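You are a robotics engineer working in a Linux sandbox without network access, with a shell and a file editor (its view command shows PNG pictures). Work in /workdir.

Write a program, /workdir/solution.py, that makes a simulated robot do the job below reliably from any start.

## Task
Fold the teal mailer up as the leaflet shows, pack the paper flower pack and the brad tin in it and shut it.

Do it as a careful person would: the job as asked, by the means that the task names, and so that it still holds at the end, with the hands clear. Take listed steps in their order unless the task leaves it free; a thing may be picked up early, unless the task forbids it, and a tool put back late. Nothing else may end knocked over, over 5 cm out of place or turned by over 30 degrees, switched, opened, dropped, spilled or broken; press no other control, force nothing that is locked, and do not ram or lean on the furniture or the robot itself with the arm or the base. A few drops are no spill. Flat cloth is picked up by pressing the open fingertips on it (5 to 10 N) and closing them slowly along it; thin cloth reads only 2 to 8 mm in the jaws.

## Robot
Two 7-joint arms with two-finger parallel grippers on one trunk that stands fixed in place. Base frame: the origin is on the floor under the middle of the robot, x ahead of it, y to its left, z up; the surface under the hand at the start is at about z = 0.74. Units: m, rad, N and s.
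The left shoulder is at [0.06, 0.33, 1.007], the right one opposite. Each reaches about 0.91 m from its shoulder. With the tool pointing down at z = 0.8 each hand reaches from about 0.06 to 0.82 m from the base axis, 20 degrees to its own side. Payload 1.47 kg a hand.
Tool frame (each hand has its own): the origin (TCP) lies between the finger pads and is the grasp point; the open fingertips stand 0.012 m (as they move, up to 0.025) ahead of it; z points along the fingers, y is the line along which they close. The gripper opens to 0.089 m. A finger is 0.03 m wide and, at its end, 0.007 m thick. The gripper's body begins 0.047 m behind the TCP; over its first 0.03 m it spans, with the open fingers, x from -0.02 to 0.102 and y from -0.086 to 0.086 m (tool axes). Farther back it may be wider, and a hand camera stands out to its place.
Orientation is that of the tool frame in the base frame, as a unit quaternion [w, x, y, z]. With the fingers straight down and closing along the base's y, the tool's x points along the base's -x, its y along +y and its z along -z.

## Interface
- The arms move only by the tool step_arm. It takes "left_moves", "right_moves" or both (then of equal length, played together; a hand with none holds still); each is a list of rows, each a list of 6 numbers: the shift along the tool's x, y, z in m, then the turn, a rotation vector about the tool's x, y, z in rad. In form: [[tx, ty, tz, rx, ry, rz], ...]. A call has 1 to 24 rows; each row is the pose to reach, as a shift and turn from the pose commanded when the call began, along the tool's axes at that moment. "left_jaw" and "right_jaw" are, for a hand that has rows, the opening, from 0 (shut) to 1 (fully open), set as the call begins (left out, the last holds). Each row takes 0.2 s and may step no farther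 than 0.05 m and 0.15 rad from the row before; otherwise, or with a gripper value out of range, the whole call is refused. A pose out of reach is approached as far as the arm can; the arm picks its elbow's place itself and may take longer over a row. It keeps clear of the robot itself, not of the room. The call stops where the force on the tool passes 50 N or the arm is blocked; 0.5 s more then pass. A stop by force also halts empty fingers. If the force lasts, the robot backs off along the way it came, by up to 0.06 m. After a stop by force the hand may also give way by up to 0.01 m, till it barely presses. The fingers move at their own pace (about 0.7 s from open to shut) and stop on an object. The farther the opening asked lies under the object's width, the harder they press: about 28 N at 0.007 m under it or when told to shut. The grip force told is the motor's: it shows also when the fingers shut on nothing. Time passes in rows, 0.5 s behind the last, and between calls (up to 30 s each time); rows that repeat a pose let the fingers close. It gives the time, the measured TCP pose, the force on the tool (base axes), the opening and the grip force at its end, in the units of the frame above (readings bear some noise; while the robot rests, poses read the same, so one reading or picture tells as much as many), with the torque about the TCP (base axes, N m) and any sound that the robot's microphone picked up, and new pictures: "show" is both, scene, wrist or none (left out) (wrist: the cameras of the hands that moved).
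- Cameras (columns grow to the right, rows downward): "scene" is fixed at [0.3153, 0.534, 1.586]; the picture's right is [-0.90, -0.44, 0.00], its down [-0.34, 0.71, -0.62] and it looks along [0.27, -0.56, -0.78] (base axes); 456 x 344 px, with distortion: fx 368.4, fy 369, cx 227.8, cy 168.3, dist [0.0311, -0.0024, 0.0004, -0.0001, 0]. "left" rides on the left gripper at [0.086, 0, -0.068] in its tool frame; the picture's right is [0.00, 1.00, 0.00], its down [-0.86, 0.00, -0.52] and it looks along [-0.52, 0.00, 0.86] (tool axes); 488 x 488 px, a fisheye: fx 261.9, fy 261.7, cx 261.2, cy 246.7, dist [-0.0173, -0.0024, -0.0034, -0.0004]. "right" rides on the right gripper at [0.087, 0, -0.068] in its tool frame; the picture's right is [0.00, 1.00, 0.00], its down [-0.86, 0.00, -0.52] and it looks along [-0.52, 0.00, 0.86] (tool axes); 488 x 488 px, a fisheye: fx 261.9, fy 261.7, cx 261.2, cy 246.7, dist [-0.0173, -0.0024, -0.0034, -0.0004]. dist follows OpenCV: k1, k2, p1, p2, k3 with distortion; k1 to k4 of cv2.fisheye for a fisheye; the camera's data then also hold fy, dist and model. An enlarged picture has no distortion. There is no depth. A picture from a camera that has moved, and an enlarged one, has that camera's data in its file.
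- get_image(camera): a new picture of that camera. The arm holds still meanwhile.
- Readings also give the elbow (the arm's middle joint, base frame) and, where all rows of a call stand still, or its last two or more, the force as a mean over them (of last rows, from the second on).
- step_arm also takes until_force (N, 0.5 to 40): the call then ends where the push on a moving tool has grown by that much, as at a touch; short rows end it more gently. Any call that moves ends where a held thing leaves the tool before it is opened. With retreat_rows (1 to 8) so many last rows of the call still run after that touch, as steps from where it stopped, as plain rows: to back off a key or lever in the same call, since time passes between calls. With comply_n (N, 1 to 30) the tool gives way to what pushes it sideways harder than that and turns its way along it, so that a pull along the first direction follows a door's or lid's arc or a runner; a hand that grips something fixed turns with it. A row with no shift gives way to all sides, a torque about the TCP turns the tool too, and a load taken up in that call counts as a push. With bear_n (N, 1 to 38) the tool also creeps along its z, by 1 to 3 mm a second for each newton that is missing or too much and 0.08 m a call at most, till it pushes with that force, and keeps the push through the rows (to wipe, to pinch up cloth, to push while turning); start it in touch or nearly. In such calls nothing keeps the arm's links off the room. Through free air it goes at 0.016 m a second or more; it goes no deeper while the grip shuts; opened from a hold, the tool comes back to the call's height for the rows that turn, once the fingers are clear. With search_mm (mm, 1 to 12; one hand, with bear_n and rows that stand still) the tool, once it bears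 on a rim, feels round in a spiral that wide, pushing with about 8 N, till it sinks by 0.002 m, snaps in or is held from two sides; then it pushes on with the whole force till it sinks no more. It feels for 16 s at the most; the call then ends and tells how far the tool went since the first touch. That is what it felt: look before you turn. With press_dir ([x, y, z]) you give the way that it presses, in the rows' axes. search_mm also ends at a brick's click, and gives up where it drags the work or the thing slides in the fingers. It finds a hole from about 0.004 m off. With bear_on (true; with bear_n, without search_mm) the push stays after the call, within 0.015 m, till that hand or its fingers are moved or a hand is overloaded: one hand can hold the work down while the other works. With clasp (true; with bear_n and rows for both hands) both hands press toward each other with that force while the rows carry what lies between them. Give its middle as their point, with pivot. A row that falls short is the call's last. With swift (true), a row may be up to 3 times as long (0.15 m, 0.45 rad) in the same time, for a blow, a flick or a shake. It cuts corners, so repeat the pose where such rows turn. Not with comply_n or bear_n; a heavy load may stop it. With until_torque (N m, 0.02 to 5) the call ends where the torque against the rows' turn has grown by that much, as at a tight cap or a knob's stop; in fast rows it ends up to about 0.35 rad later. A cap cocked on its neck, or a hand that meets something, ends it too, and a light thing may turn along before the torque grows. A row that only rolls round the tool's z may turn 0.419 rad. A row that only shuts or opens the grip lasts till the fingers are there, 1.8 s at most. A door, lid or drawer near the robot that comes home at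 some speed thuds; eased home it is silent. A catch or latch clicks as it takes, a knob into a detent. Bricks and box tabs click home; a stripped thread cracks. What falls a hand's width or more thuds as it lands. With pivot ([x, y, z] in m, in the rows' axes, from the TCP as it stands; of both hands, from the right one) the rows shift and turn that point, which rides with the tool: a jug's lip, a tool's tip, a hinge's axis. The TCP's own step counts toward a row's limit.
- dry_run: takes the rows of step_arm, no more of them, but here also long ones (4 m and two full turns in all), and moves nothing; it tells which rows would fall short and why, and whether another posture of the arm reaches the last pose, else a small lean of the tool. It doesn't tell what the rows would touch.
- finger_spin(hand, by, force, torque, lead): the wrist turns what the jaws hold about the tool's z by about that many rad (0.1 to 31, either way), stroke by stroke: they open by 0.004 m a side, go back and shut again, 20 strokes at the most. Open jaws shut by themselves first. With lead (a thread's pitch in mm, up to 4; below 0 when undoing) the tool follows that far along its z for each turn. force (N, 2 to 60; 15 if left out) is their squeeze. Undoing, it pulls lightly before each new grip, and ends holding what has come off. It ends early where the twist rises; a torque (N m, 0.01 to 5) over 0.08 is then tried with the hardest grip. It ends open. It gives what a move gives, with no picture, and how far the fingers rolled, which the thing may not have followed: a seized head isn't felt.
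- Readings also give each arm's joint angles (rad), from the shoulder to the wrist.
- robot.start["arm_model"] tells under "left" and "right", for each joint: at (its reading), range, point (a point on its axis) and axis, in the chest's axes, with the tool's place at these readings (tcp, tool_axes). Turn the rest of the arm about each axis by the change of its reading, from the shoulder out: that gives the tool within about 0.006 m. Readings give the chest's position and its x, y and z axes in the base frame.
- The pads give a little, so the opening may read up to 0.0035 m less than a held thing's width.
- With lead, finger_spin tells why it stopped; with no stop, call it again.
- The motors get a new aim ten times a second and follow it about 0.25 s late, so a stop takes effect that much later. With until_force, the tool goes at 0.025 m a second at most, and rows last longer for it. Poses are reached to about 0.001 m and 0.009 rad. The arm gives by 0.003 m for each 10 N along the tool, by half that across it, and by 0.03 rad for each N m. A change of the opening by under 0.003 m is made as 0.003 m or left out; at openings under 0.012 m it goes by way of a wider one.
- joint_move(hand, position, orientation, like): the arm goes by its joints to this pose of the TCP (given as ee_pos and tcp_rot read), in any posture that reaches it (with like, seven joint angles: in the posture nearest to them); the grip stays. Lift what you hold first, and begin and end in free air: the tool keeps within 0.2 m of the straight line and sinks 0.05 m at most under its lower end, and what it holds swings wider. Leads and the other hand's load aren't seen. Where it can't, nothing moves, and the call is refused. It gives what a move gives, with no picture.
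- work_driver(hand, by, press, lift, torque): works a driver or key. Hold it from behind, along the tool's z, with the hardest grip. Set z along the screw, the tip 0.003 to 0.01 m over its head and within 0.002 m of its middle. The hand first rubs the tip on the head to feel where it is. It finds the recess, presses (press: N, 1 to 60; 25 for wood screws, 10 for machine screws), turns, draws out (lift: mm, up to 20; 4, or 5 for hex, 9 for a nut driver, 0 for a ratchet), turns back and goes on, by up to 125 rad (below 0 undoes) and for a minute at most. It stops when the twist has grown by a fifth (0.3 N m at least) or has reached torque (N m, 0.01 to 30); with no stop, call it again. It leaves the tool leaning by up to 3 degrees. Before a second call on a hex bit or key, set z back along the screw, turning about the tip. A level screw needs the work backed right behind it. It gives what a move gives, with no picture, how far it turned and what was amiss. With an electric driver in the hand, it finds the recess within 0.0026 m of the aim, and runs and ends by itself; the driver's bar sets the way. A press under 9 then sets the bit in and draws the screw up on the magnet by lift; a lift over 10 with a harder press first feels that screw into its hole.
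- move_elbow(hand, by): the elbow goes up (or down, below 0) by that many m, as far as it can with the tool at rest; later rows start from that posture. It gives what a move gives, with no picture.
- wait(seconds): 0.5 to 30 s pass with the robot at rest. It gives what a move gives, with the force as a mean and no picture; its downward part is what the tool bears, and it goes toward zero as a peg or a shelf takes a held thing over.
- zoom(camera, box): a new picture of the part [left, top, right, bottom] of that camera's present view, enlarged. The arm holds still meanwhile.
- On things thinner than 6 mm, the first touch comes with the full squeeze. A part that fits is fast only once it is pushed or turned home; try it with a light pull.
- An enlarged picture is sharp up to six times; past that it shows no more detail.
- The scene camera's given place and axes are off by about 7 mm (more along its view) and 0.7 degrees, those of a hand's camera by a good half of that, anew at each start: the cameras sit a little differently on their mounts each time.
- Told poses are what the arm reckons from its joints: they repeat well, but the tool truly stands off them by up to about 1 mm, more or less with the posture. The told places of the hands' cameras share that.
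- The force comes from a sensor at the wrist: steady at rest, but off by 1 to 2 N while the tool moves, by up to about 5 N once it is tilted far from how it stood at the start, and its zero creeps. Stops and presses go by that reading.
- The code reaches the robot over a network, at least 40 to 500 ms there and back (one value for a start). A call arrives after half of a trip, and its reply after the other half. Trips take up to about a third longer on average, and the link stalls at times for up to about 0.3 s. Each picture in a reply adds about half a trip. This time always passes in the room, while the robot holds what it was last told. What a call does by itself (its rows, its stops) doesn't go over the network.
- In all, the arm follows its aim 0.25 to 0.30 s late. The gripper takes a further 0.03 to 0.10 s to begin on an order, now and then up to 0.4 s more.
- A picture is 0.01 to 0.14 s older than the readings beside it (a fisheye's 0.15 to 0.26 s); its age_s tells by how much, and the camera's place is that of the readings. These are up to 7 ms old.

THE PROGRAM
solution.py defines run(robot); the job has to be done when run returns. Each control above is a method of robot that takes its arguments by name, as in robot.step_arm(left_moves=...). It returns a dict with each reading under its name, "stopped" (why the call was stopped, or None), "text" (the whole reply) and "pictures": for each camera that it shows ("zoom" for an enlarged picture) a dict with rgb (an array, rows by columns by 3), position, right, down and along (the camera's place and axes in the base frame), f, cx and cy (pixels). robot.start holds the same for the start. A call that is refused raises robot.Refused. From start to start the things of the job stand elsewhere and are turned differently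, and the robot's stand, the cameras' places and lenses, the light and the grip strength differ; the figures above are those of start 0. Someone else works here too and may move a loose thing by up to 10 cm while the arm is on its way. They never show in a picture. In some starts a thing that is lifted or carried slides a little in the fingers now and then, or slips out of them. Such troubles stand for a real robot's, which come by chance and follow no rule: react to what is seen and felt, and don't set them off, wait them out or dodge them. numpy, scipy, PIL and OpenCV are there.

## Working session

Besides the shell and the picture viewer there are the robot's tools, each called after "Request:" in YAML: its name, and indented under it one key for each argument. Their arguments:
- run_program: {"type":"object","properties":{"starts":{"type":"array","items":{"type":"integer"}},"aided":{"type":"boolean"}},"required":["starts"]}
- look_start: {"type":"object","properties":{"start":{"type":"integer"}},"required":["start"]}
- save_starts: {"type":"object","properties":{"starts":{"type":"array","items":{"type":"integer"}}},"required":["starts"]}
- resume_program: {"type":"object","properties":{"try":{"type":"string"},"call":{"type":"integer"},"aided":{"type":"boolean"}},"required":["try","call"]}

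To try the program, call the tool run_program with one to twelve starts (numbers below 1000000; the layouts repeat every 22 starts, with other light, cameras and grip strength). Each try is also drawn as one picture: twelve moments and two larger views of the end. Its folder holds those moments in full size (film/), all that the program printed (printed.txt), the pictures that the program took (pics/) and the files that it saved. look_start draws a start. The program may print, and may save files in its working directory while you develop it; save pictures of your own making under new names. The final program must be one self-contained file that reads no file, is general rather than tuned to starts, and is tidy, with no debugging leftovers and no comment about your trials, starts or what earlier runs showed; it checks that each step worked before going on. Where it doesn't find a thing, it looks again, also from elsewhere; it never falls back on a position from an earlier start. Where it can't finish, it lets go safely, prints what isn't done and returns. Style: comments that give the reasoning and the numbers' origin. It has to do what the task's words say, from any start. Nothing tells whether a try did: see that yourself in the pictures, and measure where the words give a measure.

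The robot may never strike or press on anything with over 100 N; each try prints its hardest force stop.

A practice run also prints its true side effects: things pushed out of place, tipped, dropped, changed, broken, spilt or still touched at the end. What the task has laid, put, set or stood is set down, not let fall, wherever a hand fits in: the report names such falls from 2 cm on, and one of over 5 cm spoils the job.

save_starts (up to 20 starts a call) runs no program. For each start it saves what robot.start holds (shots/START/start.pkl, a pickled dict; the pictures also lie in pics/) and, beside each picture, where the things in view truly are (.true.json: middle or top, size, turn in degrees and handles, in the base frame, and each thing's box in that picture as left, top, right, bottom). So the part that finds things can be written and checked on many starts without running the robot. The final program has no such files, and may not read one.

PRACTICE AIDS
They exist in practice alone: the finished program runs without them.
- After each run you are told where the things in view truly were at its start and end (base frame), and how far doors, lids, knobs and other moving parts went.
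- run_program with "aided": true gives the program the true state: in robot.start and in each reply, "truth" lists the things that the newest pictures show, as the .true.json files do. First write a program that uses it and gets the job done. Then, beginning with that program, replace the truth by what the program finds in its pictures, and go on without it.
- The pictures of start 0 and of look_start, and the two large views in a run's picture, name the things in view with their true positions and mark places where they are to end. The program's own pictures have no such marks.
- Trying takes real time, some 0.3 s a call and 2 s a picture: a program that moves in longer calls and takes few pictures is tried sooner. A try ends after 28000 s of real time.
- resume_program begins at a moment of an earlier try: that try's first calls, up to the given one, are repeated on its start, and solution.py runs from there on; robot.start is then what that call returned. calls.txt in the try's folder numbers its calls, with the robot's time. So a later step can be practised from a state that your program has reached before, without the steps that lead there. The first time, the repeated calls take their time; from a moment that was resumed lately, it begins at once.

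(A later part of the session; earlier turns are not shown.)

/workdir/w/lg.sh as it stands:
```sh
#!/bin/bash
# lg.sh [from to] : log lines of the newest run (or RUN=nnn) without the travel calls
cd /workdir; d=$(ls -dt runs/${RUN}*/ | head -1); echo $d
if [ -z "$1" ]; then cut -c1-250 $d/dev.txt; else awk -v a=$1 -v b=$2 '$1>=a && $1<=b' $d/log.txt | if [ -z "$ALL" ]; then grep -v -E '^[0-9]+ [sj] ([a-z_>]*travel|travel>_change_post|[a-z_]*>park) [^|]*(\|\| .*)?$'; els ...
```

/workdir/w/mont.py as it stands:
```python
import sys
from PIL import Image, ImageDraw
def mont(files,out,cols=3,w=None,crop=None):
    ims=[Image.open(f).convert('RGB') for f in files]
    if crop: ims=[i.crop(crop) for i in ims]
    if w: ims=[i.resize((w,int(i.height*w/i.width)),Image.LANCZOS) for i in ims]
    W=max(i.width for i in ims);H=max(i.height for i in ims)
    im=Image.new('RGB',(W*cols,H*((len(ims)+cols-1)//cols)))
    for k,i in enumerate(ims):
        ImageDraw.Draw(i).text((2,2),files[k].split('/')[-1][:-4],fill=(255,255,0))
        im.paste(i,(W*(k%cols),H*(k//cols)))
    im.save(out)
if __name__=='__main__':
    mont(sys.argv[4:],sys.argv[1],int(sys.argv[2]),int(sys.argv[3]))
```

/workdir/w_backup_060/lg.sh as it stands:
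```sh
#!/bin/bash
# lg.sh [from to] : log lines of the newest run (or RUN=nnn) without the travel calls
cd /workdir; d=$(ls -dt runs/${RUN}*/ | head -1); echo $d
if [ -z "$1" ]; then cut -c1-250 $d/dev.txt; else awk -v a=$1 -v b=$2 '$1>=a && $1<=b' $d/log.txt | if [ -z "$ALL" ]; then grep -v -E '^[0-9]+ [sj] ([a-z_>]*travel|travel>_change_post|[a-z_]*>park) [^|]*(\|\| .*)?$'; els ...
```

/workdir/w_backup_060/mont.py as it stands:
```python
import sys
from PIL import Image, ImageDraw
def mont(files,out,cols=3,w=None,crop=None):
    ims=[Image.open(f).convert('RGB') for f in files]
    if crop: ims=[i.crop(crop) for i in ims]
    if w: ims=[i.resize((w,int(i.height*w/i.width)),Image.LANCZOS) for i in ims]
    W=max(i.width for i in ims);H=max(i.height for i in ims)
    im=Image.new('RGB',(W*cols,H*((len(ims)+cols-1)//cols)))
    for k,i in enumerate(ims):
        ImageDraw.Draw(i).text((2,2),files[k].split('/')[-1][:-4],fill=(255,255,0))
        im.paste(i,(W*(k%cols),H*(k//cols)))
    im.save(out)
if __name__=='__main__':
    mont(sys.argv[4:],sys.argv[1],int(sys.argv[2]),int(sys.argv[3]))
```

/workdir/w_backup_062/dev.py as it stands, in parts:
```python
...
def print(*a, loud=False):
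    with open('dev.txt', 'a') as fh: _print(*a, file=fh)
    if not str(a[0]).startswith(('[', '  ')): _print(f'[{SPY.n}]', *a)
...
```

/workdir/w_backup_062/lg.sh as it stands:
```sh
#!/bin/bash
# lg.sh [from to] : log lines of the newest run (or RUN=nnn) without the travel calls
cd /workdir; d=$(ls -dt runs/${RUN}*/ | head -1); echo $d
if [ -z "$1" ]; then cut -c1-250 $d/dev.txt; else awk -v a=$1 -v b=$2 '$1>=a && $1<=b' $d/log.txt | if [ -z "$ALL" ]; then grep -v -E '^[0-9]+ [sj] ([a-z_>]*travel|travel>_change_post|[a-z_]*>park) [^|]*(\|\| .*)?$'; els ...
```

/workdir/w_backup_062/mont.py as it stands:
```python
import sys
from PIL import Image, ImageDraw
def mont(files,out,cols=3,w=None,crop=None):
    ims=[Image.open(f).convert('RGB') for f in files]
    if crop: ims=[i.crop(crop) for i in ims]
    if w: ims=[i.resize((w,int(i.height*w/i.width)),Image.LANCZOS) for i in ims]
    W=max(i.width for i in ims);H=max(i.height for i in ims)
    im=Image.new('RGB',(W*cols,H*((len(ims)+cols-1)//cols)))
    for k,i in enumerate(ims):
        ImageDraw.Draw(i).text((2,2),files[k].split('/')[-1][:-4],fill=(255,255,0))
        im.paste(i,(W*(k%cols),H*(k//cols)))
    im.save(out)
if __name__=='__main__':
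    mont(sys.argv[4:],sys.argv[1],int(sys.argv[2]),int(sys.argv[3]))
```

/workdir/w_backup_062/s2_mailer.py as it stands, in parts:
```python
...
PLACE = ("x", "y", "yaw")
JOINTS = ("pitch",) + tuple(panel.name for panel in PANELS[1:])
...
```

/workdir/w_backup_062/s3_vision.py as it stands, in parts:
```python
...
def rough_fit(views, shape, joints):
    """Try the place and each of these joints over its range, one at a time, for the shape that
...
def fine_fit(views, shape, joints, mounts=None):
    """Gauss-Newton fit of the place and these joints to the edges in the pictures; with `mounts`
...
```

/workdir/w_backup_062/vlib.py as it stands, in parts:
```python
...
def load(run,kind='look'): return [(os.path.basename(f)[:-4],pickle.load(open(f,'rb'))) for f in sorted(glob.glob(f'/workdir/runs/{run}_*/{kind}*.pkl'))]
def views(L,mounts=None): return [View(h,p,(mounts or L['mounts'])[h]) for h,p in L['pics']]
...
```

Request:
run_program:
  starts: [707,808,303,1111,202]
  aided: true

```text
start 707: the program ran to its end; ended at 841 s after 476 calls; force stops 0; side effects: none; picture: runs/064_start707/film.png
truly, at the start (base frame, m): teal mailer middle [0.556, -0.163, 0.741], turned -101.0 degrees; paper flower pack middle [0.634, 0.274, 0.749], turned -11.0 degrees; teal mailer inside top [0.56, -0.164, 0.743], turned -101.0 degrees; brad tin middle [0.655, -0.373, 0.749], turned 40.0 degrees; teal mailer right front ear middle [0.454, -0.254, 0.741], turned to -0.0 degrees (shut 90.0, open 0.0); teal mailer front wall middle [0.474, -0.148, 0.741], turned to 0.0 degrees (shut 90.0, open 0.0); teal mailer right outer wall middle [0.533, -0.28, 0.741], turned to -0.0 degrees (shut 90.0, open 0.0); teal mailer left front ear middle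 [0.495, -0.041, 0.741], turned to -0.0 degrees (shut 90.0, open 0.0); teal mailer right wall top middle [0.527, -0.314, 0.741], turned to 0.0 degrees (shut 90.0, open 0.0); teal mailer right inner wall middle [0.521, -0.346, 0.741], turned to 0.0 degrees (shut 90.0, open 0.0); teal mailer left inner wall middle [0.591, 0.019, 0.741], turned to 0.0 degrees (shut 90.0, open 0.0); teal mailer left wall top middle [0.585, -0.013, 0.741], turned to 0.0 degrees (shut 90.0, open 0.0); teal mailer left outer wall middle [0.578, -0.046, 0.741], turned to -0.0 degrees (shut 90.0, open 0.0); teal mailer right back ear middle [0.617, -0.285, 0.741], turned to 0.0 degrees (shut 90.0, open 0.0); teal mailer back wall middle [0.639, -0.179, 0.741], turned to -0.0 degrees (shut 90.0, open 0.0)
truly, at the end (base frame, m): teal mailer middle [0.507, -0.001, 0.741], turned -92.0 degrees; paper flower pack middle [0.641, 0.314, 0.749], turned -120.0 degrees; teal mailer inside top [0.511, -0.001, 0.743], turned -92.0 degrees; brad tin middle [0.655, -0.373, 0.749], turned 40.0 degrees; teal mailer right lid wing middle [0.604, -0.105, 0.844], turned to 0.3 degrees (shut 90.0, open 0.0); teal mailer right inner wall middle [0.5, -0.187, 0.742], turned to -0.0 degrees (shut 90.0, open 0.0); teal mailer left inner wall middle [0.515, 0.185, 0.742], turned to -0.0 degrees (shut 90.0, open 0.0); teal mailer left front ear middle [0.464, 0.087, 0.778], turned to 87.7 degrees (shut 90.0, open 0.0); teal mailer left lid wing middle [0.612, 0.094, 0.844], turned to 0.1 degrees (shut 90.0, open 0.0); teal mailer right front ear middle [0.457, -0.084, 0.778], turned to 89.1 degrees (shut 90.0, open 0.0); teal mailer right wall top middle [0.501, -0.154, 0.742], turned to 0.1 degrees (shut 90.0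, open 0.0); teal mailer left wall top middle [0.514, 0.152, 0.742], turned to -0.0 degrees (shut 90.0, open 0.0); teal mailer right outer wall middle [0.503, -0.12, 0.742], turned to 0.1 degrees (shut 90.0, open 0.0); teal mailer right back ear middle [0.549, -0.088, 0.778], turned to 89.4 degrees (shut 90.0, open 0.0); teal mailer left outer wall middle [0.512, 0.118, 0.742], turned to 0.3 degrees (shut 90.0, open 0.0); teal mailer left back ear middle [0.556, 0.082, 0.778], turned to 89.8 degrees (shut 90.0, open 0.0)
truly, parts that move: teal mailer right front ear turns from 90 (shut) to 0 (open) degrees: -0 at the start, -0 to 172 on the way, 89.1 at the end; teal mailer front wall turns from 90 (shut) to 0 (open) degrees: 0 at the start, -0.1 to 94.5 on the way, 61 at the end; teal mailer right outer wall turns from 90 (shut) to 0 (open) degrees: -0 at the start, -0 to 0.6 on the way, 0.1 at the end; teal mailer left front ear turns from 90 (shut) to 0 (open) degrees: -0 at the start, -0.1 to 172 on the way, 87.7 at the end; teal mailer right wall top turns from 90 (shut) to 0 (open) degrees: 0 at the start, 0 to 0.2 on the way, 0.1 at the end; teal mailer right inner wall turns from 90 (shut) to 0 (open) degrees: 0 at the start, 0 to 0 on the way, -0 at the end; teal mailer left inner wall turns from 90 (shut) to 0 (open) degrees: 0 at the start, 0 to 0 on the way, -0 at the end; teal mailer left wall top turns from 90 (shut) to 0 (open) degrees: 0 at the start, 0 to 0 on the way, -0 at the end
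[287] right side wall locked: the back wall stands -4 degrees off
[351] right side wall locked: the back wall stands -11 degrees off
[408] right side wall locked: the back wall stands -27 degrees off
[459] right side wall locked: the back wall stands -24 degrees off
[476] Stopped, because 4 tries at 'right side wall locked' didn't work.  Not done: right side wall locked, left side wall locked, paper flower pack packed, brad tin packed, flap creased, flap tucked in, lid shut.

start 808: the program ran to its end; ended at 918 s after 492 calls; force stops 0; side effects: none; picture: runs/064_start808/film.png
truly, at the start (base frame, m): teal mailer middle [0.554, -0.067, 0.741], turned -101.0 degrees; paper flower pack middle [0.607, 0.25, 0.749], turned -109.0 degrees; teal mailer inside top [0.558, -0.068, 0.743], turned -101.0 degrees; brad tin middle [0.677, -0.317, 0.749], turned -123.0 degrees
truly, at the end (base frame, m): teal mailer left wall top middle [0.502, 0.086, 0.803], turned to 89.6 degrees (shut 90.0, open 0.0); teal mailer right wall top middle [0.505, -0.085, 0.803], turned to 87.9 degrees (shut 90.0, open 0.0); teal mailer left outer wall middle [0.502, 0.089, 0.772], turned to 89.5 degrees (shut 90.0, open 0.0); teal mailer right outer wall middle [0.505, -0.088, 0.772], turned to 89.5 degrees (shut 90.0, open 0.0); teal mailer left lid wing middle [0.502, 0.078, 0.779], turned to 88.9 degrees (shut 90.0, open 0.0); teal mailer right lid wing middle [0.506, -0.077, 0.779], turned to 88.9 degrees (shut 90.0, open 0.0); teal mailer left inner wall middle [0.502, 0.082, 0.773], turned to 89.7 degrees (shut 90.0, open 0.0); teal mailer right inner wall middle [0.505, -0.081, 0.773], turned to 91.5 degrees (shut 90.0, open 0.0); teal mailer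 lid middle [0.504, 0.0, 0.802], turned to 89.8 degrees (shut 90.0, open 0.0); teal mailer back wall middle [0.556, 0.001, 0.772], turned to 91.2 degrees (shut 90.0, open 0.0); teal mailer tuck flap middle [0.453, -0.001, 0.774], turned to 89.8 degrees (shut 90.0, open 0.0); teal mailer front wall middle [0.45, -0.001, 0.772], turned to 89.1 degrees (shut 90.0, open 0.0)
truly, parts that move: teal mailer right inner wall turns from 90 (shut) to 0 (open) degrees: 0 at the start, 0 to 109.7 on the way, 91.5 at the end; teal mailer right wall top turns from 90 (shut) to 0 (open) degrees: 0 at the start, 0 to 98.8 on the way, 87.9 at the end; teal mailer right front ear turns from 90 (shut) to 0 (open) degrees: -0 at the start, -0 to 172 on the way, 89.5 at the end; teal mailer right outer wall turns from 90 (shut) to 0 (open) degrees: -0 at the start, -0.2 to 90.4 on the way, 89.5 at the end; teal mailer right back ear turns from 90 (shut) to 0 (open) degrees: 0 at the start, -0.1 to 172 on the way, 89.5 at the end; teal mailer left inner wall turns from 90 (shut) to 0 (open) degrees: 0 at the start, 0 to 109.6 on the way, 89.7 at the end; teal mailer front wall turns from 90 (shut) to 0 (open) degrees: 0 at the start, -2.7 to 94.6 on the way, 89.1 at the end; teal mailer left front ear turns from 90 (shut) to 0 (open) degrees: -0 at the start, -0.1 to 172 on the way, 89.5 at the end
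[492] ALL DONE 492

start 303: the program ran to its end; ended at 941 s after 498 calls; force stops 0; side effects: none; picture: runs/064_start303/film.png
truly, at the start (base frame, m): teal mailer middle [0.565, -0.209, 0.741], turned -72.0 degrees; paper flower pack middle [0.541, 0.163, 0.749], turned 57.0 degrees; teal mailer inside top [0.568, -0.208, 0.743], turned -72.0 degrees; brad tin middle [0.546, -0.395, 0.749], turned -18.0 degrees; teal mailer left inner wall middle [0.508, -0.032, 0.741], turned to 0.0 degrees (shut 90.0, open 0.0); teal mailer left wall top middle [0.518, -0.063, 0.741], turned to 0.0 degrees (shut 90.0, open 0.0); teal mailer left outer wall middle [0.528, -0.096, 0.741], turned to -0.0 degrees (shut 90.0, open 0.0); teal mailer left front ear middle [0.453, -0.131, 0.741], turned to -0.0 degrees (shut 90.0, open 0.0); teal mailer left back ear middle [0.61, -0.08, 0.741], turned to 0.0 degrees (shut 90.0, open 0.0); teal mailer right front ear middle [0.519, -0.337, 0.741], turned to -0.0 degrees (shut 90.0, open 0.0); teal mailer front wall middle [0.485, -0.234, 0.741], turned to 0.0 degrees (shut 90.0, open 0.0); teal mailer left lid wing middle [0.693, -0.063, 0.741], turned to 0.0 degrees (shut 90.0, open 0.0); teal mailer right outer wall middle [0.601, -0.322, 0.741], turned to -0.0 degrees (shut 90.0, open 0.0); teal mailer right wall top middle [0.611, -0.354, 0.741], turned to 0.0 degrees (shut 90.0, open 0.0); teal mailer back wall middle [0.645, -0.183, 0.741], turned to -0.0 degrees (shut 90.0, open 0.0); teal mailer right inner wall middle [0.621, -0.386, 0.741], turned to 0.0 degrees (shut 90.0, open 0.0)
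truly, at the end (base frame, m): teal mailer middle [0.495, 0.001, 0.741], turned -90.0 degrees; paper flower pack middle [0.611, 0.313, 0.749], turned 60.0 degrees; teal mailer inside top [0.499, 0.001, 0.743], turned -90.0 degrees; brad tin middle [0.61, -0.469, 0.749], turned -18.0 degrees; teal mailer left lid wing middle [0.591, 0.1, 0.847], turned to 0.2 degrees (shut 90.0, open 0.0); teal mailer right lid wing middle [0.591, -0.099, 0.847], turned to 0.1 degrees (shut 90.0, open 0.0); teal mailer right inner wall middle [0.495, -0.185, 0.742], turned to -0.0 degrees (shut 90.0, open 0.0); teal mailer left inner wall middle [0.495, 0.187, 0.742], turned to -0.0 degrees (shut 90.0, open 0.0); teal mailer right front ear middle [0.448, -0.085, 0.778], turned to 86.9 degrees (shut 90.0, open 0.0); teal mailer left front ear middle [0.448, 0.086, 0.778], turned to 90.0 degrees (shut 90.0, open 0.0); teal mailer left wall top middle [0.495, 0.154, 0.742], turned to -0.0 degrees (shut 90.0, open 0.0); teal mailer right wall top middle [0.495, -0.152, 0.742], turned to 0.2 degrees (shut 90.0, open 0.0); teal mailer left outer wall middle [0.495, 0.12, 0.742], turned to 0.2 degrees (shut 90.0, open 0.0); teal mailer right outer wall middle [0.495, -0.118, 0.742], turned to 0.1 degrees (shut 90.0, open 0.0); teal mailer left back ear middle [0.538, 0.086, 0.777], turned to 90.0 degrees (shut 90.0, open 0.0); teal mailer right back ear middle [0.538, -0.084, 0.777], turned to 90.9 degrees (shut 90.0, open 0.0)
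truly, parts that move: teal mailer left inner wall turns from 90 (shut) to 0 (open) degrees: 0 at the start, 0 to 0 on the way, -0 at the end; teal mailer left wall top turns from 90 (shut) to 0 (open) degrees: 0 at the start, 0 to 0 on the way, -0 at the end; teal mailer left outer wall turns from 90 (shut) to 0 (open) degrees: -0 at the start, -1.4 to 0.4 on the way, 0.2 at the end; teal mailer left front ear turns from 90 (shut) to 0 (open) degrees: -0 at the start, -0 to 172 on the way, 90 at the end; teal mailer left back ear turns from 90 (shut) to 0 (open) degrees: 0 at the start, -0.5 to 172 on the way, 90 at the end; teal mailer right front ear turns from 90 (shut) to 0 (open) degrees: -0 at the start, -0 to 172 on the way, 86.9 at the end; teal mailer front wall turns from 90 (shut) to 0 (open) degrees: 0 at the start, 0 to 91.2 on the way, 60.8 at the end; teal mailer left lid wing turns from 90 (shut) to 0 (open) degrees: 0 at the start, 0 to 0.3 on the way, 0.2 at the end
[307] right side wall locked: the back wall stands -3 degrees off
[364] right side wall locked: the back wall stands -8 degrees off
[422] right side wall locked: the back wall stands -10 degrees off
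[479] right side wall locked: the back wall stands -8 degrees off
[498] Stopped, because 4 tries at 'right side wall locked' didn't work.  Not done: right side wall locked, left side wall locked, paper flower pack packed, brad tin packed, flap creased, flap tucked in, lid shut.

start 1111: the program ran to its end; ended at 902 s after 508 calls; force stops 0; side effects: none; picture: runs/064_start1111/film.png
truly, at the start (base frame, m): teal mailer middle [0.491, -0.131, 0.741], turned -90.0 degrees; paper flower pack middle [0.538, 0.154, 0.749], turned 13.0 degrees; teal mailer inside top [0.495, -0.131, 0.743], turned -90.0 degrees; brad tin middle [0.531, -0.4, 0.749], turned -105.0 degrees; teal mailer right inner wall middle [0.489, -0.317, 0.741], turned to 0.0 degrees (shut 90.0, open 0.0); teal mailer right wall top middle [0.49, -0.284, 0.741], turned to 0.0 degrees (shut 90.0, open 0.0); teal mailer right outer wall middle [0.49, -0.25, 0.741], turned to -0.0 degrees (shut 90.0, open 0.0); teal mailer right back ear middle [0.573, -0.24, 0.741], turned to 0.0 degrees (shut 90.0, open 0.0); teal mailer left wall top middle [0.492, 0.022, 0.741], turned to 0.0 degrees (shut 90.0, open 0.0); teal mailer left inner wall middle [0.493, 0.055, 0.741], turned to 0.0 degrees (shut 90.0, open 0.0); teal mailer left outer wall middle [0.492, -0.012, 0.741], turned to -0.0 degrees (shut 90.0, open 0.0); teal mailer left back ear middle [0.575, -0.023, 0.741], turned to 0.0 degrees (shut 90.0, open 0.0); teal mailer right front ear middle [0.407, -0.239, 0.741], turned to -0.0 degrees (shut 90.0, open 0.0); teal mailer right lid wing middle [0.657, -0.232, 0.741], turned to 0.0 degrees (shut 90.0, open 0.0); teal mailer left front ear middle [0.409, -0.022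, 0.741], turned to -0.0 degrees (shut 90.0, open 0.0); teal mailer left lid wing middle [0.659, -0.033, 0.741], turned to 0.0 degrees (shut 90.0, open 0.0)
truly, at the end (base frame, m): teal mailer left wall top middle [0.493, 0.087, 0.803], turned to 89.8 degrees (shut 90.0, open 0.0); teal mailer right wall top middle [0.492, -0.083, 0.803], turned to 88.0 degrees (shut 90.0, open 0.0); teal mailer left outer wall middle [0.493, 0.091, 0.772], turned to 89.5 degrees (shut 90.0, open 0.0); teal mailer left lid wing middle [0.493, 0.079, 0.779], turned to 88.9 degrees (shut 90.0, open 0.0); teal mailer right outer wall middle [0.492, -0.086, 0.772], turned to 89.5 degrees (shut 90.0, open 0.0); teal mailer left inner wall middle [0.493, 0.083, 0.773], turned to 89.5 degrees (shut 90.0, open 0.0); teal mailer right lid wing middle [0.493, -0.075, 0.779], turned to 88.9 degrees (shut 90.0, open 0.0); teal mailer right inner wall middle [0.492, -0.079, 0.773], turned to 91.3 degrees (shut 90.0, open 0.0); teal mailer lid middle [0.493, 0.002, 0.802], turned to 89.7 degrees (shut 90.0, open 0.0); teal mailer back wall middle [0.545, 0.002, 0.772], turned to 91.2 degrees (shut 90.0, open 0.0); teal mailer tuck flap middle [0.442, 0.002, 0.774], turned to 89.9 degrees (shut 90.0, open 0.0); teal mailer front wall middle [0.439, 0.002, 0.772], turned to 89.1 degrees (shut 90.0, open 0.0); mailer leaflet middle [0.91, -0.068, 0.873], turned -96.0 degrees
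truly, parts that move: teal mailer right inner wall turns from 90 (shut) to 0 (open) degrees: 0 at the start, 0 to 110.4 on the way, 91.3 at the end; teal mailer right wall top turns from 90 (shut) to 0 (open) degrees: 0 at the start, 0 to 99.2 on the way, 88 at the end; teal mailer right outer wall turns from 90 (shut) to 0 (open) degrees: -0 at the start, -0 to 90.4 on the way, 89.5 at the end; teal mailer right back ear turns from 90 (shut) to 0 (open) degrees: 0 at the start, 0 to 172 on the way, 89.5 at the end; teal mailer left wall top turns from 90 (shut) to 0 (open) degrees: 0 at the start, 0 to 99.2 on the way, 89.8 at the end; teal mailer left inner wall turns from 90 (shut) to 0 (open) degrees: 0 at the start, 0 to 98.8 on the way, 89.5 at the end; teal mailer left outer wall turns from 90 (shut) to 0 (open) degrees: -0 at the start, -1.2 to 90.4 on the way, 89.5 at the end; teal mailer left back ear turns from 90 (shut) to 0 (open) degrees: 0 at the start, -0.2 to 172 on the way, 89.5 at the end
[508] ALL DONE 508

start 202: the program ran to its end; ended at 180 s after 100 calls; force stops 0; side effects: none; picture: runs/064_start202/film.png
truly, at the start (base frame, m): teal mailer middle [0.553, -0.062, 0.741], turned -104.0 degrees; paper flower pack middle [0.612, 0.23, 0.749], turned 126.0 degrees; teal mailer inside top [0.557, -0.063, 0.743], turned -104.0 degrees; brad tin middle [0.639, -0.376, 0.749], turned -65.0 degrees; teal mailer left front ear middle [0.499, 0.063, 0.741], turned to -0.0 degrees (shut 90.0, open 0.0); teal mailer left wall top middle [0.59, 0.086, 0.741], turned to 0.0 degrees (shut 90.0, open 0.0); teal mailer left outer wall middle [0.582, 0.054, 0.741], turned to -0.0 degrees (shut 90.0, open 0.0); teal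 mailer left inner wall middle [0.599, 0.119, 0.741], turned to 0.0 degrees (shut 90.0, open 0.0); teal mailer front wall middle [0.472, -0.041, 0.741], turned to 0.0 degrees (shut 90.0, open 0.0); teal mailer left back ear middle [0.66, 0.023, 0.741], turned to 0.0 degrees (shut 90.0, open 0.0); teal mailer right front ear middle [0.446, -0.147, 0.741], turned to -0.0 degrees (shut 90.0, open 0.0); teal mailer back wall middle [0.635, -0.082, 0.741], turned to -0.0 degrees (shut 90.0, open 0.0); teal mailer right inner wall middle [0.508, -0.242, 0.741], turned to 0.0 degrees (shut 90.0, open 0.0); teal mailer right wall top middle [0.516, -0.21, 0.741], turned to 0.0 degrees (shut 90.0, open 0.0); teal mailer right outer wall middle [0.524, -0.177, 0.741], turned to -0.0 degrees (shut 90.0, open 0.0); teal mailer left lid wing middle [0.739, -0.006, 0.741], turned to 0.0 degrees (shut 90.0, open 0.0)
truly, at the end (base frame, m): teal mailer middle [0.553, -0.062, 0.741], turned -104.0 degrees; paper flower pack middle [0.612, 0.23, 0.749], turned 126.0 degrees; teal mailer inside top [0.557, -0.063, 0.743], turned -104.0 degrees; brad tin middle [0.639, -0.376, 0.749], turned -65.0 degrees; teal mailer right inner wall middle [0.508, -0.242, 0.741], turned to 0.0 degrees (shut 90.0, open 0.0); teal mailer right wall top middle [0.516, -0.21, 0.741], turned to 0.0 degrees (shut 90.0, open 0.0); teal mailer right front ear middle [0.446, -0.147, 0.741], turned to -0.0 degrees (shut 90.0, open 0.0); teal mailer right outer wall middle [0.524, -0.177, 0.741], turned to -0.0 degrees (shut 90.0, open 0.0); teal mailer right back ear middle [0.607, -0.187, 0.741], turned to 0.0 degrees (shut 90.0, open 0.0); teal mailer left front ear middle [0.499, 0.063, 0.741], turned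 to -0.0 degrees (shut 90.0, open 0.0); teal mailer left inner wall middle [0.599, 0.119, 0.741], turned to 0.0 degrees (shut 90.0, open 0.0); teal mailer front wall middle [0.472, -0.041, 0.741], turned to 0.0 degrees (shut 90.0, open 0.0); teal mailer left wall top middle [0.59, 0.086, 0.741], turned to 0.0 degrees (shut 90.0, open 0.0); teal mailer right lid wing middle [0.691, -0.199, 0.741], turned to 0.0 degrees (shut 90.0, open 0.0); teal mailer left outer wall middle [0.582, 0.054, 0.741], turned to -0.0 degrees (shut 90.0, open 0.0); teal mailer back wall middle [0.635, -0.082, 0.741], turned to -0.0 degrees (shut 90.0, open 0.0)
truly, parts that move: teal mailer left front ear turns from 90 (shut) to 0 (open) degrees: -0 at the start, -0 to -0 on the way, -0 at the end; teal mailer left wall top turns from 90 (shut) to 0 (open) degrees: 0 at the start, 0 to 0 on the way, 0 at the end; teal mailer left outer wall turns from 90 (shut) to 0 (open) degrees: -0 at the start, -0 to -0 on the way, -0 at the end; teal mailer left inner wall turns from 90 (shut) to 0 (open) degrees: 0 at the start, 0 to 0 on the way, 0 at the end; teal mailer front wall turns from 90 (shut) to 0 (open) degrees: 0 at the start, 0 to 0 on the way, 0 at the end; teal mailer left back ear turns from 90 (shut) to 0 (open) degrees: 0 at the start, 0 to 0 on the way, 0 at the end; teal mailer right front ear turns from 90 (shut) to 0 (open) degrees: -0 at the start, -0 to -0 on the way, -0 at the end; teal mailer back wall turns from 90 (shut) to 0 (open) degrees: -0 at the start, -0 to -0 on the way, -0 at the end
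[21] front wall up: the paper flower pack isn't where it was
[42] front wall up: the paper flower pack isn't where it was
[63] front wall up: the paper flower pack isn't where it was
[84] front wall up: the paper flower pack isn't where it was
[100] Stopped, because 4 tries at 'front wall up' didn't work.  Not done: front wall up, back wall up, left ears in, right ears in, right side wall locked, left side wall locked, paper flower pack packed, brad tin packed, flap creased, flap tucked in, lid shut.
```

```bash
cd /workdir; RUN=064_start707 w/lg.sh | sed -n '/right ears in/,$p'; RUN=064_start303 w/lg.sh | sed -n '/right ears in/,$p';  RUN=064_start202 w/lg.sh | head -14
```

```text
[207] == right ears in
[248] look x=510(-0.9) y=0(+0.2) yaw=0(+0.2) pitch=1(+0.0?) FW=60(+0.0?) BW=59(+0.0?) RFE=90(-1.0) RBE=90(-0.9)
[248] == right side wall locked
[287] wall x=509(-1.0) y=1(-1.0) yaw=0(+0.0) BW=84(-0.7)
right side wall locked: the back wall stands -4 degrees off
[311] look x=509(-0.3) y=1(+0.5) yaw=0(+0.1) pitch=0(+0.0?) FW=60(+0.0?) BW=67(+0.0?) ROW=-6(+0.0?) RWT=0(+6.9) RIW=-0(+6.3)
[351] wall x=508(+0.0) y=1(-1.0) yaw=0(+0.0) BW=78(-0.7)
right side wall locked: the back wall stands -11 degrees off
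[369] look x=508(-0.0) y=1(+0.1) yaw=0(-0.0) pitch=7(+0.0?) FW=58(+0.0?) BW=74(+0.0?) ROW=-8(+0.0?) RWT=0(-2.8) RIW=-0(+12.4)
[408] wall x=507(+1.0) y=-1(+1.0) yaw=-3(+3.0) BW=61(-0.0)
right side wall locked: the back wall stands -27 degrees off
[420] look x=507(+0.1) y=-1(-0.2) yaw=-3(+0.2) pitch=7(+0.0?) FW=57(+0.0?) BW=68(+0.0?) ROW=0(-4.5) RWT=0(-7.6) RIW=-0(+11.3)
[459] wall x=507(+1.0) y=-1(+1.0) yaw=-2(+2.0) BW=64(-0.0)
right side wall locked: the back wall stands -24 degrees off
[471] look x=507(+0.5) y=-1(-0.1) yaw=-2(+0.1) pitch=8(+0.0?) FW=56(+0.0?) BW=73(+0.0?) ROW=0(-4.7) RWT=0(-0.4) RIW=-0(+3.9)
Stopped, because 4 tries at 'right side wall locked' didn't work.  Not done: right side wall locked, left side wall locked, paper flower pack packed, brad tin packed, flap creased, flap tucked in, lid shut.
[226] == right ears in
[267] look x=496(-1.6) y=1(-0.8) yaw=0(+0.2) pitch=1(+0.0?) FW=60(+0.0?) BW=58(+0.0?) RFE=90(+0.0) RBE=91(-0.9)
[267] == right side wall locked
[307] wall x=496(-1.0) y=0(+0.0) yaw=0(+0.0) BW=86(-0.4)
right side wall locked: the back wall stands -3 degrees off
[325] look x=496(-2.3) y=0(-0.7) yaw=0(+0.2) pitch=1(+0.0?) FW=61(+0.0?) BW=67(+0.0?) ROW=0(-2.7) RWT=0(+1.0) RIW=-0(+4.7)
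[364] wall x=496(-1.0) y=0(+0.0) yaw=0(+0.0) BW=81(-0.5)
right side wall locked: the back wall stands -8 degrees off
[382] look x=496(-2.2) y=0(-0.6) yaw=0(+0.2) pitch=1(+0.0?) FW=61(+0.0?) BW=68(+0.0?) ROW=0(-4.0) RWT=0(+2.3) RIW=-0(+5.9)
[422] wall x=495(+0.0) y=0(+0.0) yaw=0(+0.0) BW=78(-0.5)
right side wall locked: the back wall stands -10 degrees off
[440] look x=495(-2.1) y=0(-0.4) yaw=0(+0.2) pitch=1(+0.0?) FW=61(+0.0?) BW=68(+0.0?) ROW=-3(+0.0?) RWT=0(-3.9) RIW=-0(+12.4)
[479] wall x=495(+0.0) y=1(-1.0) yaw=0(+0.0) BW=80(-0.5)
right side wall locked: the back wall stands -8 degrees off
[497] look x=495(-2.2) y=1(-1.3) yaw=0(+0.2) pitch=1(+0.0?) FW=61(+0.0?) BW=68(+0.0?) ROW=-3(+0.0?) RWT=0(+5.7) RIW=-0(+1.2)
Stopped, because 4 tries at 'right side wall locked' didn't work.  Not done: right side wall locked, left side wall locked, paper flower pack packed, brad tin packed, flap creased, flap tucked in, lid shut.
runs/064_start202/
[16]   paper flower pack [610.1 231.6 -54. ] [-1.9  1.6  0. ]
[16]   brad tin [ 638.8 -379.6    0. ] [-0.2 -3.6  0. ]
[16] survey x=553(-1.3) y=-62(+0.0) yaw=-14(+0.1)
  edge 432.0 {'left': array([  2.9,   2.7, -11.8,  -0. ,   0. ,  -0.2]), 'right': array([-1.3,  0.4, -6.9, -0.4,  0.3, -0.1])} [(array([610.1, 231.6, -54. ]), [0.612, 0.23], 126.0), (array([ 638.8, -379.6,    0. ]), [0.639, -0.376], -65.0)]
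[16] == front wall up
[21]   paper flower pack None 
front wall up: the paper flower pack isn't where it was
[32] look x=553(-1.2) y=-62(+0.1) yaw=-14(+0.1) FW=0(+0.8)
[37]   paper flower pack [614.7 228.  -54. ] [ 2.7 -2.   0. ]
[42]   paper flower pack None 
front wall up: the paper flower pack isn't where it was
[53] look x=553(-1.0) y=-62(-0.1) yaw=-14(+0.1) FW=0(+0.4)
[58]   paper flower pack [615.1 227.6 -54. ] [ 3.1 -2.4  0. ]
```

```bash
cd /workdir; RUN=064_start707 W=210 w/lg.sh 248 290 | sed -E 's/ (RIW|LIW|RWT|LWT|ROW|LOW|lid|flap|LW|RW)=[0-9]+//g'; RUN=064_start707 W=210 w/lg.sh 305 352 | grep -E 'square|pinch' | sed -E 's/ (RIW|LIW|RWT|LWT|ROW|LOW|lid|flap|LW|RW)=[0-9]+//g'
```

```text
runs/064_start707/
259 s grip_front_w>pinch L[-71.2 45.5 32.5] F[-0.3 -0.8 1.3] g35.6 e0.8 || M(510,0,0,t0) RFE=90 FW=61 LFE=89 RBE=90 BW=59 LBE=92
260 s pinch>set_jaws L[-71.3 45.6 32.4] F[-0.4 -0.9 1.2] g2.7 e0.9 || M(511,0,0,t0) RFE=90 FW=60 LFE=89 RBE=90 BW=59 LBE=92
261 s square_walls>grip_front_w L[-53.6 45.7 37.6] F[-0.6 -1.1 3.8] g3.2 e1.4 || M(511,1,0,t0) RFE=90 FW=89 LFE=89 RBE=90 BW=60 LBE=92
262 s square_walls>carry L[-53.1 45.8 37.5] F[0.4 -1. 3.5] g3.2 e1.4 || M(511,1,0,t0) RFE=90 FW=89 LFE=89 RBE=90 BW=60 LBE=92
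267 s fold_side>square_walls L[-53.3 45.4 37.6] F[0.1 -1.1 5.] g3.2 e1.3 R[35.6 -83. 73.] F[0.4 1.3 0.2] g0.0 e0.7 || M(510,0,0,t0) RFE=90 FW=89 LFE=89 RBE=90 BW=60 LBE=92
268 s fold_side>square_walls L[-53. 45.3 37.6] F[1. 0.8 4.4] g3.2 e1.3 R[9.1 -80.8 50.] F[1.3 -1.5 7.4] g0.0 e5.3 || M(511,1,1,t0) RFE=93 FW=90 LFE=89 RBE=92 BW=85 LBE=92
269 s unpinch>set_jaws L[-53.1 45.6 36.6] F[-0.5 -0.4 1.3] g24.0 e0.7 R[9.2 -80.8 49.9] F[1.4 -1.2 6.7] g0.0 e5.2 || M(510,1,1,t0) RFE=93 FW=90 LFE=89 RBE=92 BW=84 LBE=92
270 s square_walls>unpinch L[-53.4 73.1 112.] F[-0.3 0.1 0.7] g24.0 e0.8 R[9.3 -80.8 49.8] F[1.7 -1.4 6.7] g0.0 e5.2 || M(510,1,1,t0) RFE=93 FW=90 LFE=89 RBE=92 BW=84 LBE=92
279 s square_walls>pinch L[0.4 85.6 14.1] F[-0.1 -0.4 0.7] g40.0 e0.7 R[9.1 -80.8 49.8] F[1. -1.6 7.5] g0.0 e5.1 || M(510,1,1,t0) RFE=94 FW=90 LFE=89 RBE=92 BW=84 LBE=92
280 s pinch>set_jaws L[0.3 85.2 14.1] F[0.1 -1.5 0.7] g3.2 e0.3 R[9.1 -80.8 49.9] F[1.3 -1.2 6.8] g0.0 e5.1 || M(510,1,1,t0) RFE=94 FW=90 LFE=90 RBE=92 BW=84 LBE=90
281 s fold_side>square_walls R[-13.9 -161.5 116.6] F[0.6 -1.1 -0.2] g0.0 e0.8 || M(509,1,0,t0) RFE=90 FW=90 LFE=90 BW=84 LBE=90
288 s unpinch>set_jaws R[2.5 -199.8 189.6] F[-0.5 -1.3 -2.2] g88.8 e0.6 || M(509,1,0,t0) RFE=90 FW=90 LFE=90 RBE=90 BW=84 LBE=90
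289 s let_go>unpinch R[2. -261.8 222.2] F[-0.2 -1.1 -2.2] g88.8 e0.5 || M(509,1,0,t0) RFE=90 FW=90 LFE=90 RBE=90 BW=84 LBE=90
290 s unpinch>set_jaws L[0.3 85.4 14.] F[0. -0.4 1.] g24.0 e0.5 || M(509,1,0,t0) RFE=90 FW=61 LFE=90 RBE=90 BW=67 LBE=90
322 s grip_front_w>pinch L[-71.4 45.1 31.7] F[-0.4 -0.5 1.7] g35.6 e0.7 || M(509,1,0,t0) RFE=90 FW=61 LFE=90 RBE=90 BW=67 LBE=90
323 s pinch>set_jaws L[-71.3 45.1 31.7] F[-0.6 -0.4 1.7] g2.7 e0.6 || M(510,1,0,t0) RFE=90 FW=60 LFE=89 RBE=90 BW=66 LBE=90
324 s square_walls>grip_front_w L[-53.1 44.9 37.2] F[-1. -0.5 3.6] g2.7 e0.9 || M(511,2,0,t0) RFE=90 FW=89 LFE=89 RBE=90 BW=63 LBE=90
325 s square_walls>carry L[-53.6 44.4 37.2] F[-0.2 -1.2 3.6] g3.2 e1.1 || M(510,0,0,t0) RFE=90 FW=89 LFE=89 RBE=90 BW=62 LBE=90
330 s fold_side>square_walls L[-53.7 44.7 37.2] F[-0.3 -1.3 5.] g3.2 e0.9 R[26.2 -83.1 70.5] F[0.2 1. 0.4] g0.0 e0.7 || M(510,0,0,t0) RFE=90 FW=89 LFE=89 RBE=90 BW=62 LBE=90
331 s fold_side>square_walls R[7.8 -80.1 50.5] F[2.8 -1.5 10.1] g0.0 e9.5 || M(510,1,1,t0) RFE=92 FW=90 LFE=89 RBE=92 BW=78 LBE=90
332 s unpinch>set_jaws L[-53.6 44.9 36.1] F[-0.8 -0.6 1.3] g24.0 e0.3 R[8.1 -80.2 50.3] F[2.2 -1.2 10.4] g0.0 e9.4 || M(510,1,1,t0) RFE=92 FW=91 LFE=89 RBE=92 BW=78 LBE=90
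333 s square_walls>unpinch L[-53.4 72.7 111.7] F[-0.6 -0.7 1.5] g24.0 e0.3 R[8.1 -80.2 50.3] F[2.5 -1.4 10.4] g0.0 e9.4 || M(510,1,1,t0) RFE=92 FW=91 LFE=89 RBE=92 BW=78 LBE=90
342 s square_walls>pinch L[0.3 85.4 13.7] F[-0.4 -0.4 0.8] g40.0 e0.6 R[7.9 -80.1 50.2] F[1.7 -1.3 10.6] g0.0 e9.2 || M(509,1,1,t0) RFE=92 FW=91 LFE=89 RBE=92 BW=78 LBE=90
343 s pinch>set_jaws L[0.1 85. 13.8] F[0. -1.2 0.8] g3.2 e0.3 R[7.9 -80.1 50.2] F[1.6 -1.3 10.7] g0.0 e9.2 || M(509,1,1,t0) RFE=92 FW=91 LFE=90 RBE=92 BW=78 LBE=90
344 s fold_side>square_walls R[-16.7 -161.6 113.8] F[-0.1 -1.3 0.] g0.0 e0.3 || M(508,1,0,t0) RFE=89 FW=91 LFE=90 BW=78 LBE=90
352 s unpinch>set_jaws R[1.7 -199.5 189.4] F[-0.4 -1.2 -1.9] g88.8 e0.8 || M(508,1,0,t0) RFE=89 FW=91 LFE=90 RBE=90 BW=78 LBE=90
```

```bash
cd /workdir; cat w/pr.sh; cat w/probe.py | head -20; RUN=064_start707 W=230 w/lg.sh 352 409 | grep -E 'square|pinch|let_go' | sed -E 's/ (RIW|LIW|RWT|LWT|ROW|LOW|lid|flap|LW|RW)=[0-9]+//g' | head -14; ls runs/063_start808/pics | tr '\n' ' ' | cut -c1-1500
```

```text
#!/bin/bash
# pr.sh probe.py K=V...  (RUN, FROM in env)
cd /workdir; p=$1; shift; w/build.sh dev "CHEAT=False" "run=run_probe" "$@"; cat $p >> solution.py
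352 s unpinch>set_jaws R[1.7 -199.5 189.4] F[-0.4 -1.2 -1.9] g88.8 e0.8 || M(508,1,0,t0) RFE=89 FW=91 LFE=90 RBE=90 BW=78 LBE=90
353 s let_go>unpinch R[1.9 -261.4 222.8] F[-0.2 -0.8 -2.2] g88.8 e0.4 || M(508,1,0,t0) RFE=89 FW=91 LFE=90 RBE=90 BW=78 LBE=90
354 s unpinch>set_jaws L[-0. 85.1 13.7] F[-0.4 -0.4 0.7] g24.0 e0.4 || M(508,1,0,t0) RFE=89 FW=61 LFE=90 RBE=90 BW=67 LBE=90
355 s let_go>unpinch L[-13.9 85.1 82.7] F[-0.5 -0.5 0.7] g24.0 e0.6 || M(508,1,0,t0) RFE=89 FW=61 LFE=90 RBE=90 BW=67 LBE=90
380 s grip_front_w>pinch L[-68.4 44.9 45.7] F[-0.8 -0.7 1.8] g35.6 e0.5 || M(508,1,0,t0) RFE=89 FW=61 LFE=90 RBE=90 BW=67 LBE=90
381 s pinch>set_jaws L[-68.4 45.3 45.8] F[-1. -0.8 1.9] g3.2 e0.6 || M(514,2,0,t2) RFE=89 FW=61 LFE=89 RBE=90 BW=66 LBE=90
382 s square_walls>grip_front_w L[-51.3 44.9 46.] F[-2.3 2.8 20.5] g3.2 e9.8 || M(513,2,0,t0) RFE=89 FW=89 LFE=89 RBE=90 BW=64 LBE=90
383 s square_walls>carry L[-50.9 45.9 46.] F[-2.7 4. 20.2] g2.7 e10.0 || M(513,2,0,t0) RFE=89 FW=89 LFE=89 RBE=90 BW=64 LBE=90
388 s fold_side>square_walls L[-50.7 45.2 45.9] F[-2.5 3.5 18.8] g2.7 e9.8 R[16.9 -82.8 66.] F[0.4 -0.3 0.3] g0.0 e0.6 || M(513,1,0,t0) RFE=89 FW=89 LFE=89 RBE=90 BW=64 LBE=90
389 s fold_side>square_walls L[-49.2 45.2 45.6] F[1.6 2. 17.3] g3.2 e10.0 R[8.5 -78.8 51.4] F[3.8 -1. 12.2] g0.0 e10.8 || M(513,1,0,t0) RFE=93 FW=91 LFE=89 RBE=90 BW=61 LBE=90
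390 s unpinch>set_jaws L[-48.8 45.1 45.6] F[-0.8 -0.8 1.5] g24.0 e10.1 R[7.5 -79.8 50.] F[3.1 -1.4 9.9] g0.0 e8.9 || M(511,1,0,t0) RFE=92 FW=93 LFE=89 RBE=90 BW=61 LBE=90
391 s square_walls>unpinch L[-53.7 72.4 111.7] F[-0.7 -0.8 1.] g24.0 e0.2 R[7.4 -79.8 50.] F[3.2 -1.9 9.7] g0.0 e8.9 || M(511,1,0,t0) RFE=92 FW=93 LFE=89 RBE=90 BW=61 LBE=90
400 s square_walls>pinch L[-0.3 85.1 13.8] F[-0.6 -0.6 1.2] g40.0 e0.4 R[7.2 -79.6 49.8] F[2.8 -1.7 9.9] g0.0 e8.7 || M(510,1,0,t0) RFE=92 FW=93 LFE=89 RBE=90 BW=61 LBE=90
401 s pinch>set_jaws L[-0.5 85.2 13.8] F[-0.8 -0.3 1.3] g3.2 e0.6 R[7.2 -79.6 49.8] F[2.8 -1.8 9.9] g0.0 e8.7 || M(510,1,0,t0) RFE=92 FW=93 LFE=89 RBE=90 BW=61 LBE=90
000_left.json 000_left.png 000_right.json 000_right.png 000_scene.json 000_scene.png 010_left.json 010_left.png 011_right.json 011_right.png 019_left.json 019_left.png 020_right.json 020_right.png 026_left.json 026_left.png 029_left.json 029_left.png 048_left.json 048_left.png 049_right.json 049_right.png 080_left.json 080_left.png 081_right.json 081_right.png 126_left.json 126_left.png 127_right.json 127_right.png 167_left.json 167_left.png 168_right.json 168_right.png 213_left.json 213_left.png 214_right.json 214_right.png 257_left.json 257_left.png 259_right.json 259_right.png 301_left.json 301_left.png 302_right.json 302_right.png 312_left.json 312_left.png 313_right.json 313_right.png 319_left.json 319_left.png 320_right.json 320_right.png 360_left.json 360_left.png 361_right.json 361_right.png 373_left.json 373_left.png 374_right.json 374_right.png 379_left.json 379_left.png 380_right.json 380_right.png 420_left.json 420_left.png 421_right.json 421_right.png 432_left.json 432_left.png 433_right.json 433_right.png 439_left.json 439_left.png 440_right.json 440_right.png 479_left.json 479_left.png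 480_right.json 480_right.png 494_left.json 494_left.png 495_right.json 495_right.png 524_left.json 524_left.png 525_right.json 525_right.png 572_left.json 572_left.png 573_right.json 573_right.png 578_left.json 578_left.png 580_left.json 580_left.png 600_left.json 600_left.png 601_right.json 601_right.png 606_left.json 606_left.png 613_right.json 613_right.png 615_right.json 615_cat: w/probe.py: No such file or directory
```

```bash
cd /workdir/w; cat > t_fit.py <<'E'
from vlib import *
def show(s,names): return ' '.join(f"{''.join(w[0] for w in k.split()).upper() if ' ' in k else k}={s[k]:.1f}" for k in names)
for f in sys.argv[1:]:
    L=pickle.load(open(f,'rb')); V=views(L)[:2]; J=L['joints']; N=PLACE+tuple(J)
    print(f,len(L['pics'])); print(' before',show(L['before'],N)); print(' true  ',show(L['true'],N), [k for k in L['fresh'] if 'wall' in k or k=='lid'])
    r=rough_fit(V,L['before'],J); print(' rough ',show(r,N)); s,m=fine_fit(V,r,J); print(' fine  ',show(s,N),round(m,2))
    r=rough_fit(V,L['before'],JOINTS); s,m=fine_fit(V,r,JOINTS); print(' all   ',show(s,PLACE+JOINTS),round(m,2))
    s,m=fine_fit(V,{**L['true'],'pitch':0,'back wall':67,'front wall':61},J); print(' fromtr',show(s,N),round(m,2))
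E
python3 t_fit.py ../runs/064_start707/look311.pkl ../runs/064_start707/look369.pkl ../runs/064_start303/look325.pkl; cd ..; python3 w/mont.py /tmp/m.png 4 330 runs/063_start808/pics/{257_left,259_right,301_left,302_right,312_left,313_right,360_left,361_right}.png
```

```text
../runs/064_start707/look311.pkl 6
 before x=508.0 y=0.0 yaw=0.0 pitch=0.0 FW=88.0 BW=88.0 ROW=0.0 RWT=0.0 RIW=0.0
 true   x=509.0 y=1.0 yaw=0.0 pitch=0.0 FW=60.4 BW=66.6 ROW=-6.1 RWT=0.1 RIW=-0.0 ['left wall top', 'lid', 'right wall top', 'right inner wall', 'left inner wall']
 rough  x=507.0 y=0.0 yaw=0.0 pitch=21.0 FW=51.0 BW=88.0 ROW=4.0 RWT=-9.0 RIW=-9.0
 fine   x=508.6 y=0.9 yaw=0.3 pitch=15.8 FW=50.9 BW=82.4 ROW=-1.6 RWT=-1.2 RIW=-0.0 0.73
 all    x=509.4 y=0.9 yaw=0.2 pitch=13.4 FW=52.1 BW=80.9 lid=0.6 flap=2.1 LFE=90.4 LBE=89.4 LW=-0.0 LOW=-2.9 LWT=-2.9 LIW=5.0 RFE=89.2 RBE=90.5 RW=1.1 ROW=-3.3 RWT=-4.3 RIW=5.8 0.75
 fromtr x=508.5 y=1.3 yaw=0.1 pitch=0.3 FW=60.1 BW=67.0 ROW=-1.1 RWT=0.7 RIW=1.4 0.95
../runs/064_start707/look369.pkl 4
 before x=508.0 y=0.0 yaw=0.0 pitch=0.0 FW=88.0 BW=88.0 ROW=-6.1 RWT=7.0 RIW=6.3
 true   x=508.0 y=1.0 yaw=0.0 pitch=6.8 FW=57.5 BW=74.4 ROW=-7.8 RWT=0.1 RIW=-0.0 ['left wall top', 'left outer wall', 'right wall top', 'right inner wall', 'left inner wall']
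 rough  x=502.0 y=0.0 yaw=0.0 pitch=22.0 FW=56.0 BW=88.0 ROW=1.9 RWT=-2.0 RIW=6.3
 fine   x=507.7 y=0.7 yaw=0.2 pitch=15.1 FW=51.5 BW=81.8 ROW=-2.2 RWT=-3.3 RIW=4.4 0.72
 all    x=508.6 y=0.7 yaw=0.2 pitch=11.6 FW=53.4 BW=79.3 lid=0.3 flap=2.4 LFE=90.4 LBE=89.5 LW=0.1 LOW=-4.0 LWT=1.1 LIW=2.2 RFE=92.2 RBE=90.6 RW=1.1 ROW=-4.8 RWT=1.3 RIW=3.2 0.76
 fromtr x=507.5 y=1.1 yaw=0.1 pitch=0.3 FW=60.0 BW=67.8 ROW=-1.4 RWT=1.2 RIW=1.9 0.95
../runs/064_start303/look325.pkl 4
 before x=495.0 y=0.0 yaw=0.0 pitch=0.0 FW=88.0 BW=88.0 ROW=0.0 RWT=0.0 RIW=0.0
 true   x=496.0 y=0.0 yaw=0.0 pitch=0.8 FW=61.0 BW=67.5 ROW=0.2 RWT=0.3 RIW=-0.0 ['left wall top', 'left inner wall', 'left outer wall', 'right wall top', 'right inner wall', 'right outer wall']
 rough  x=488.0 y=0.0 yaw=0.0 pitch=22.0 FW=58.0 BW=88.0 ROW=6.0 RWT=-12.0 RIW=-6.0
 fine   x=493.5 y=-0.6 yaw=0.4 pitch=21.7 FW=47.6 BW=88.2 ROW=-1.1 RWT=-3.7 RIW=2.3 0.7
 all    x=494.4 y=-0.7 yaw=0.3 pitch=20.6 FW=47.7 BW=87.6 lid=1.5 flap=1.0 LFE=89.2 LBE=89.7 LW=0.0 LOW=-3.8 LWT=1.2 LIW=2.7 RFE=90.3 RBE=91.2 RW=0.6 ROW=-2.9 RWT=0.3 RIW=0.6 0.7
 fromtr x=493.7 y=-0.5 yaw=0.3 pitch=0.5 FW=60.5 BW=67.0 ROW=-1.5 RWT=1.9 RIW=2.3 0.94
```

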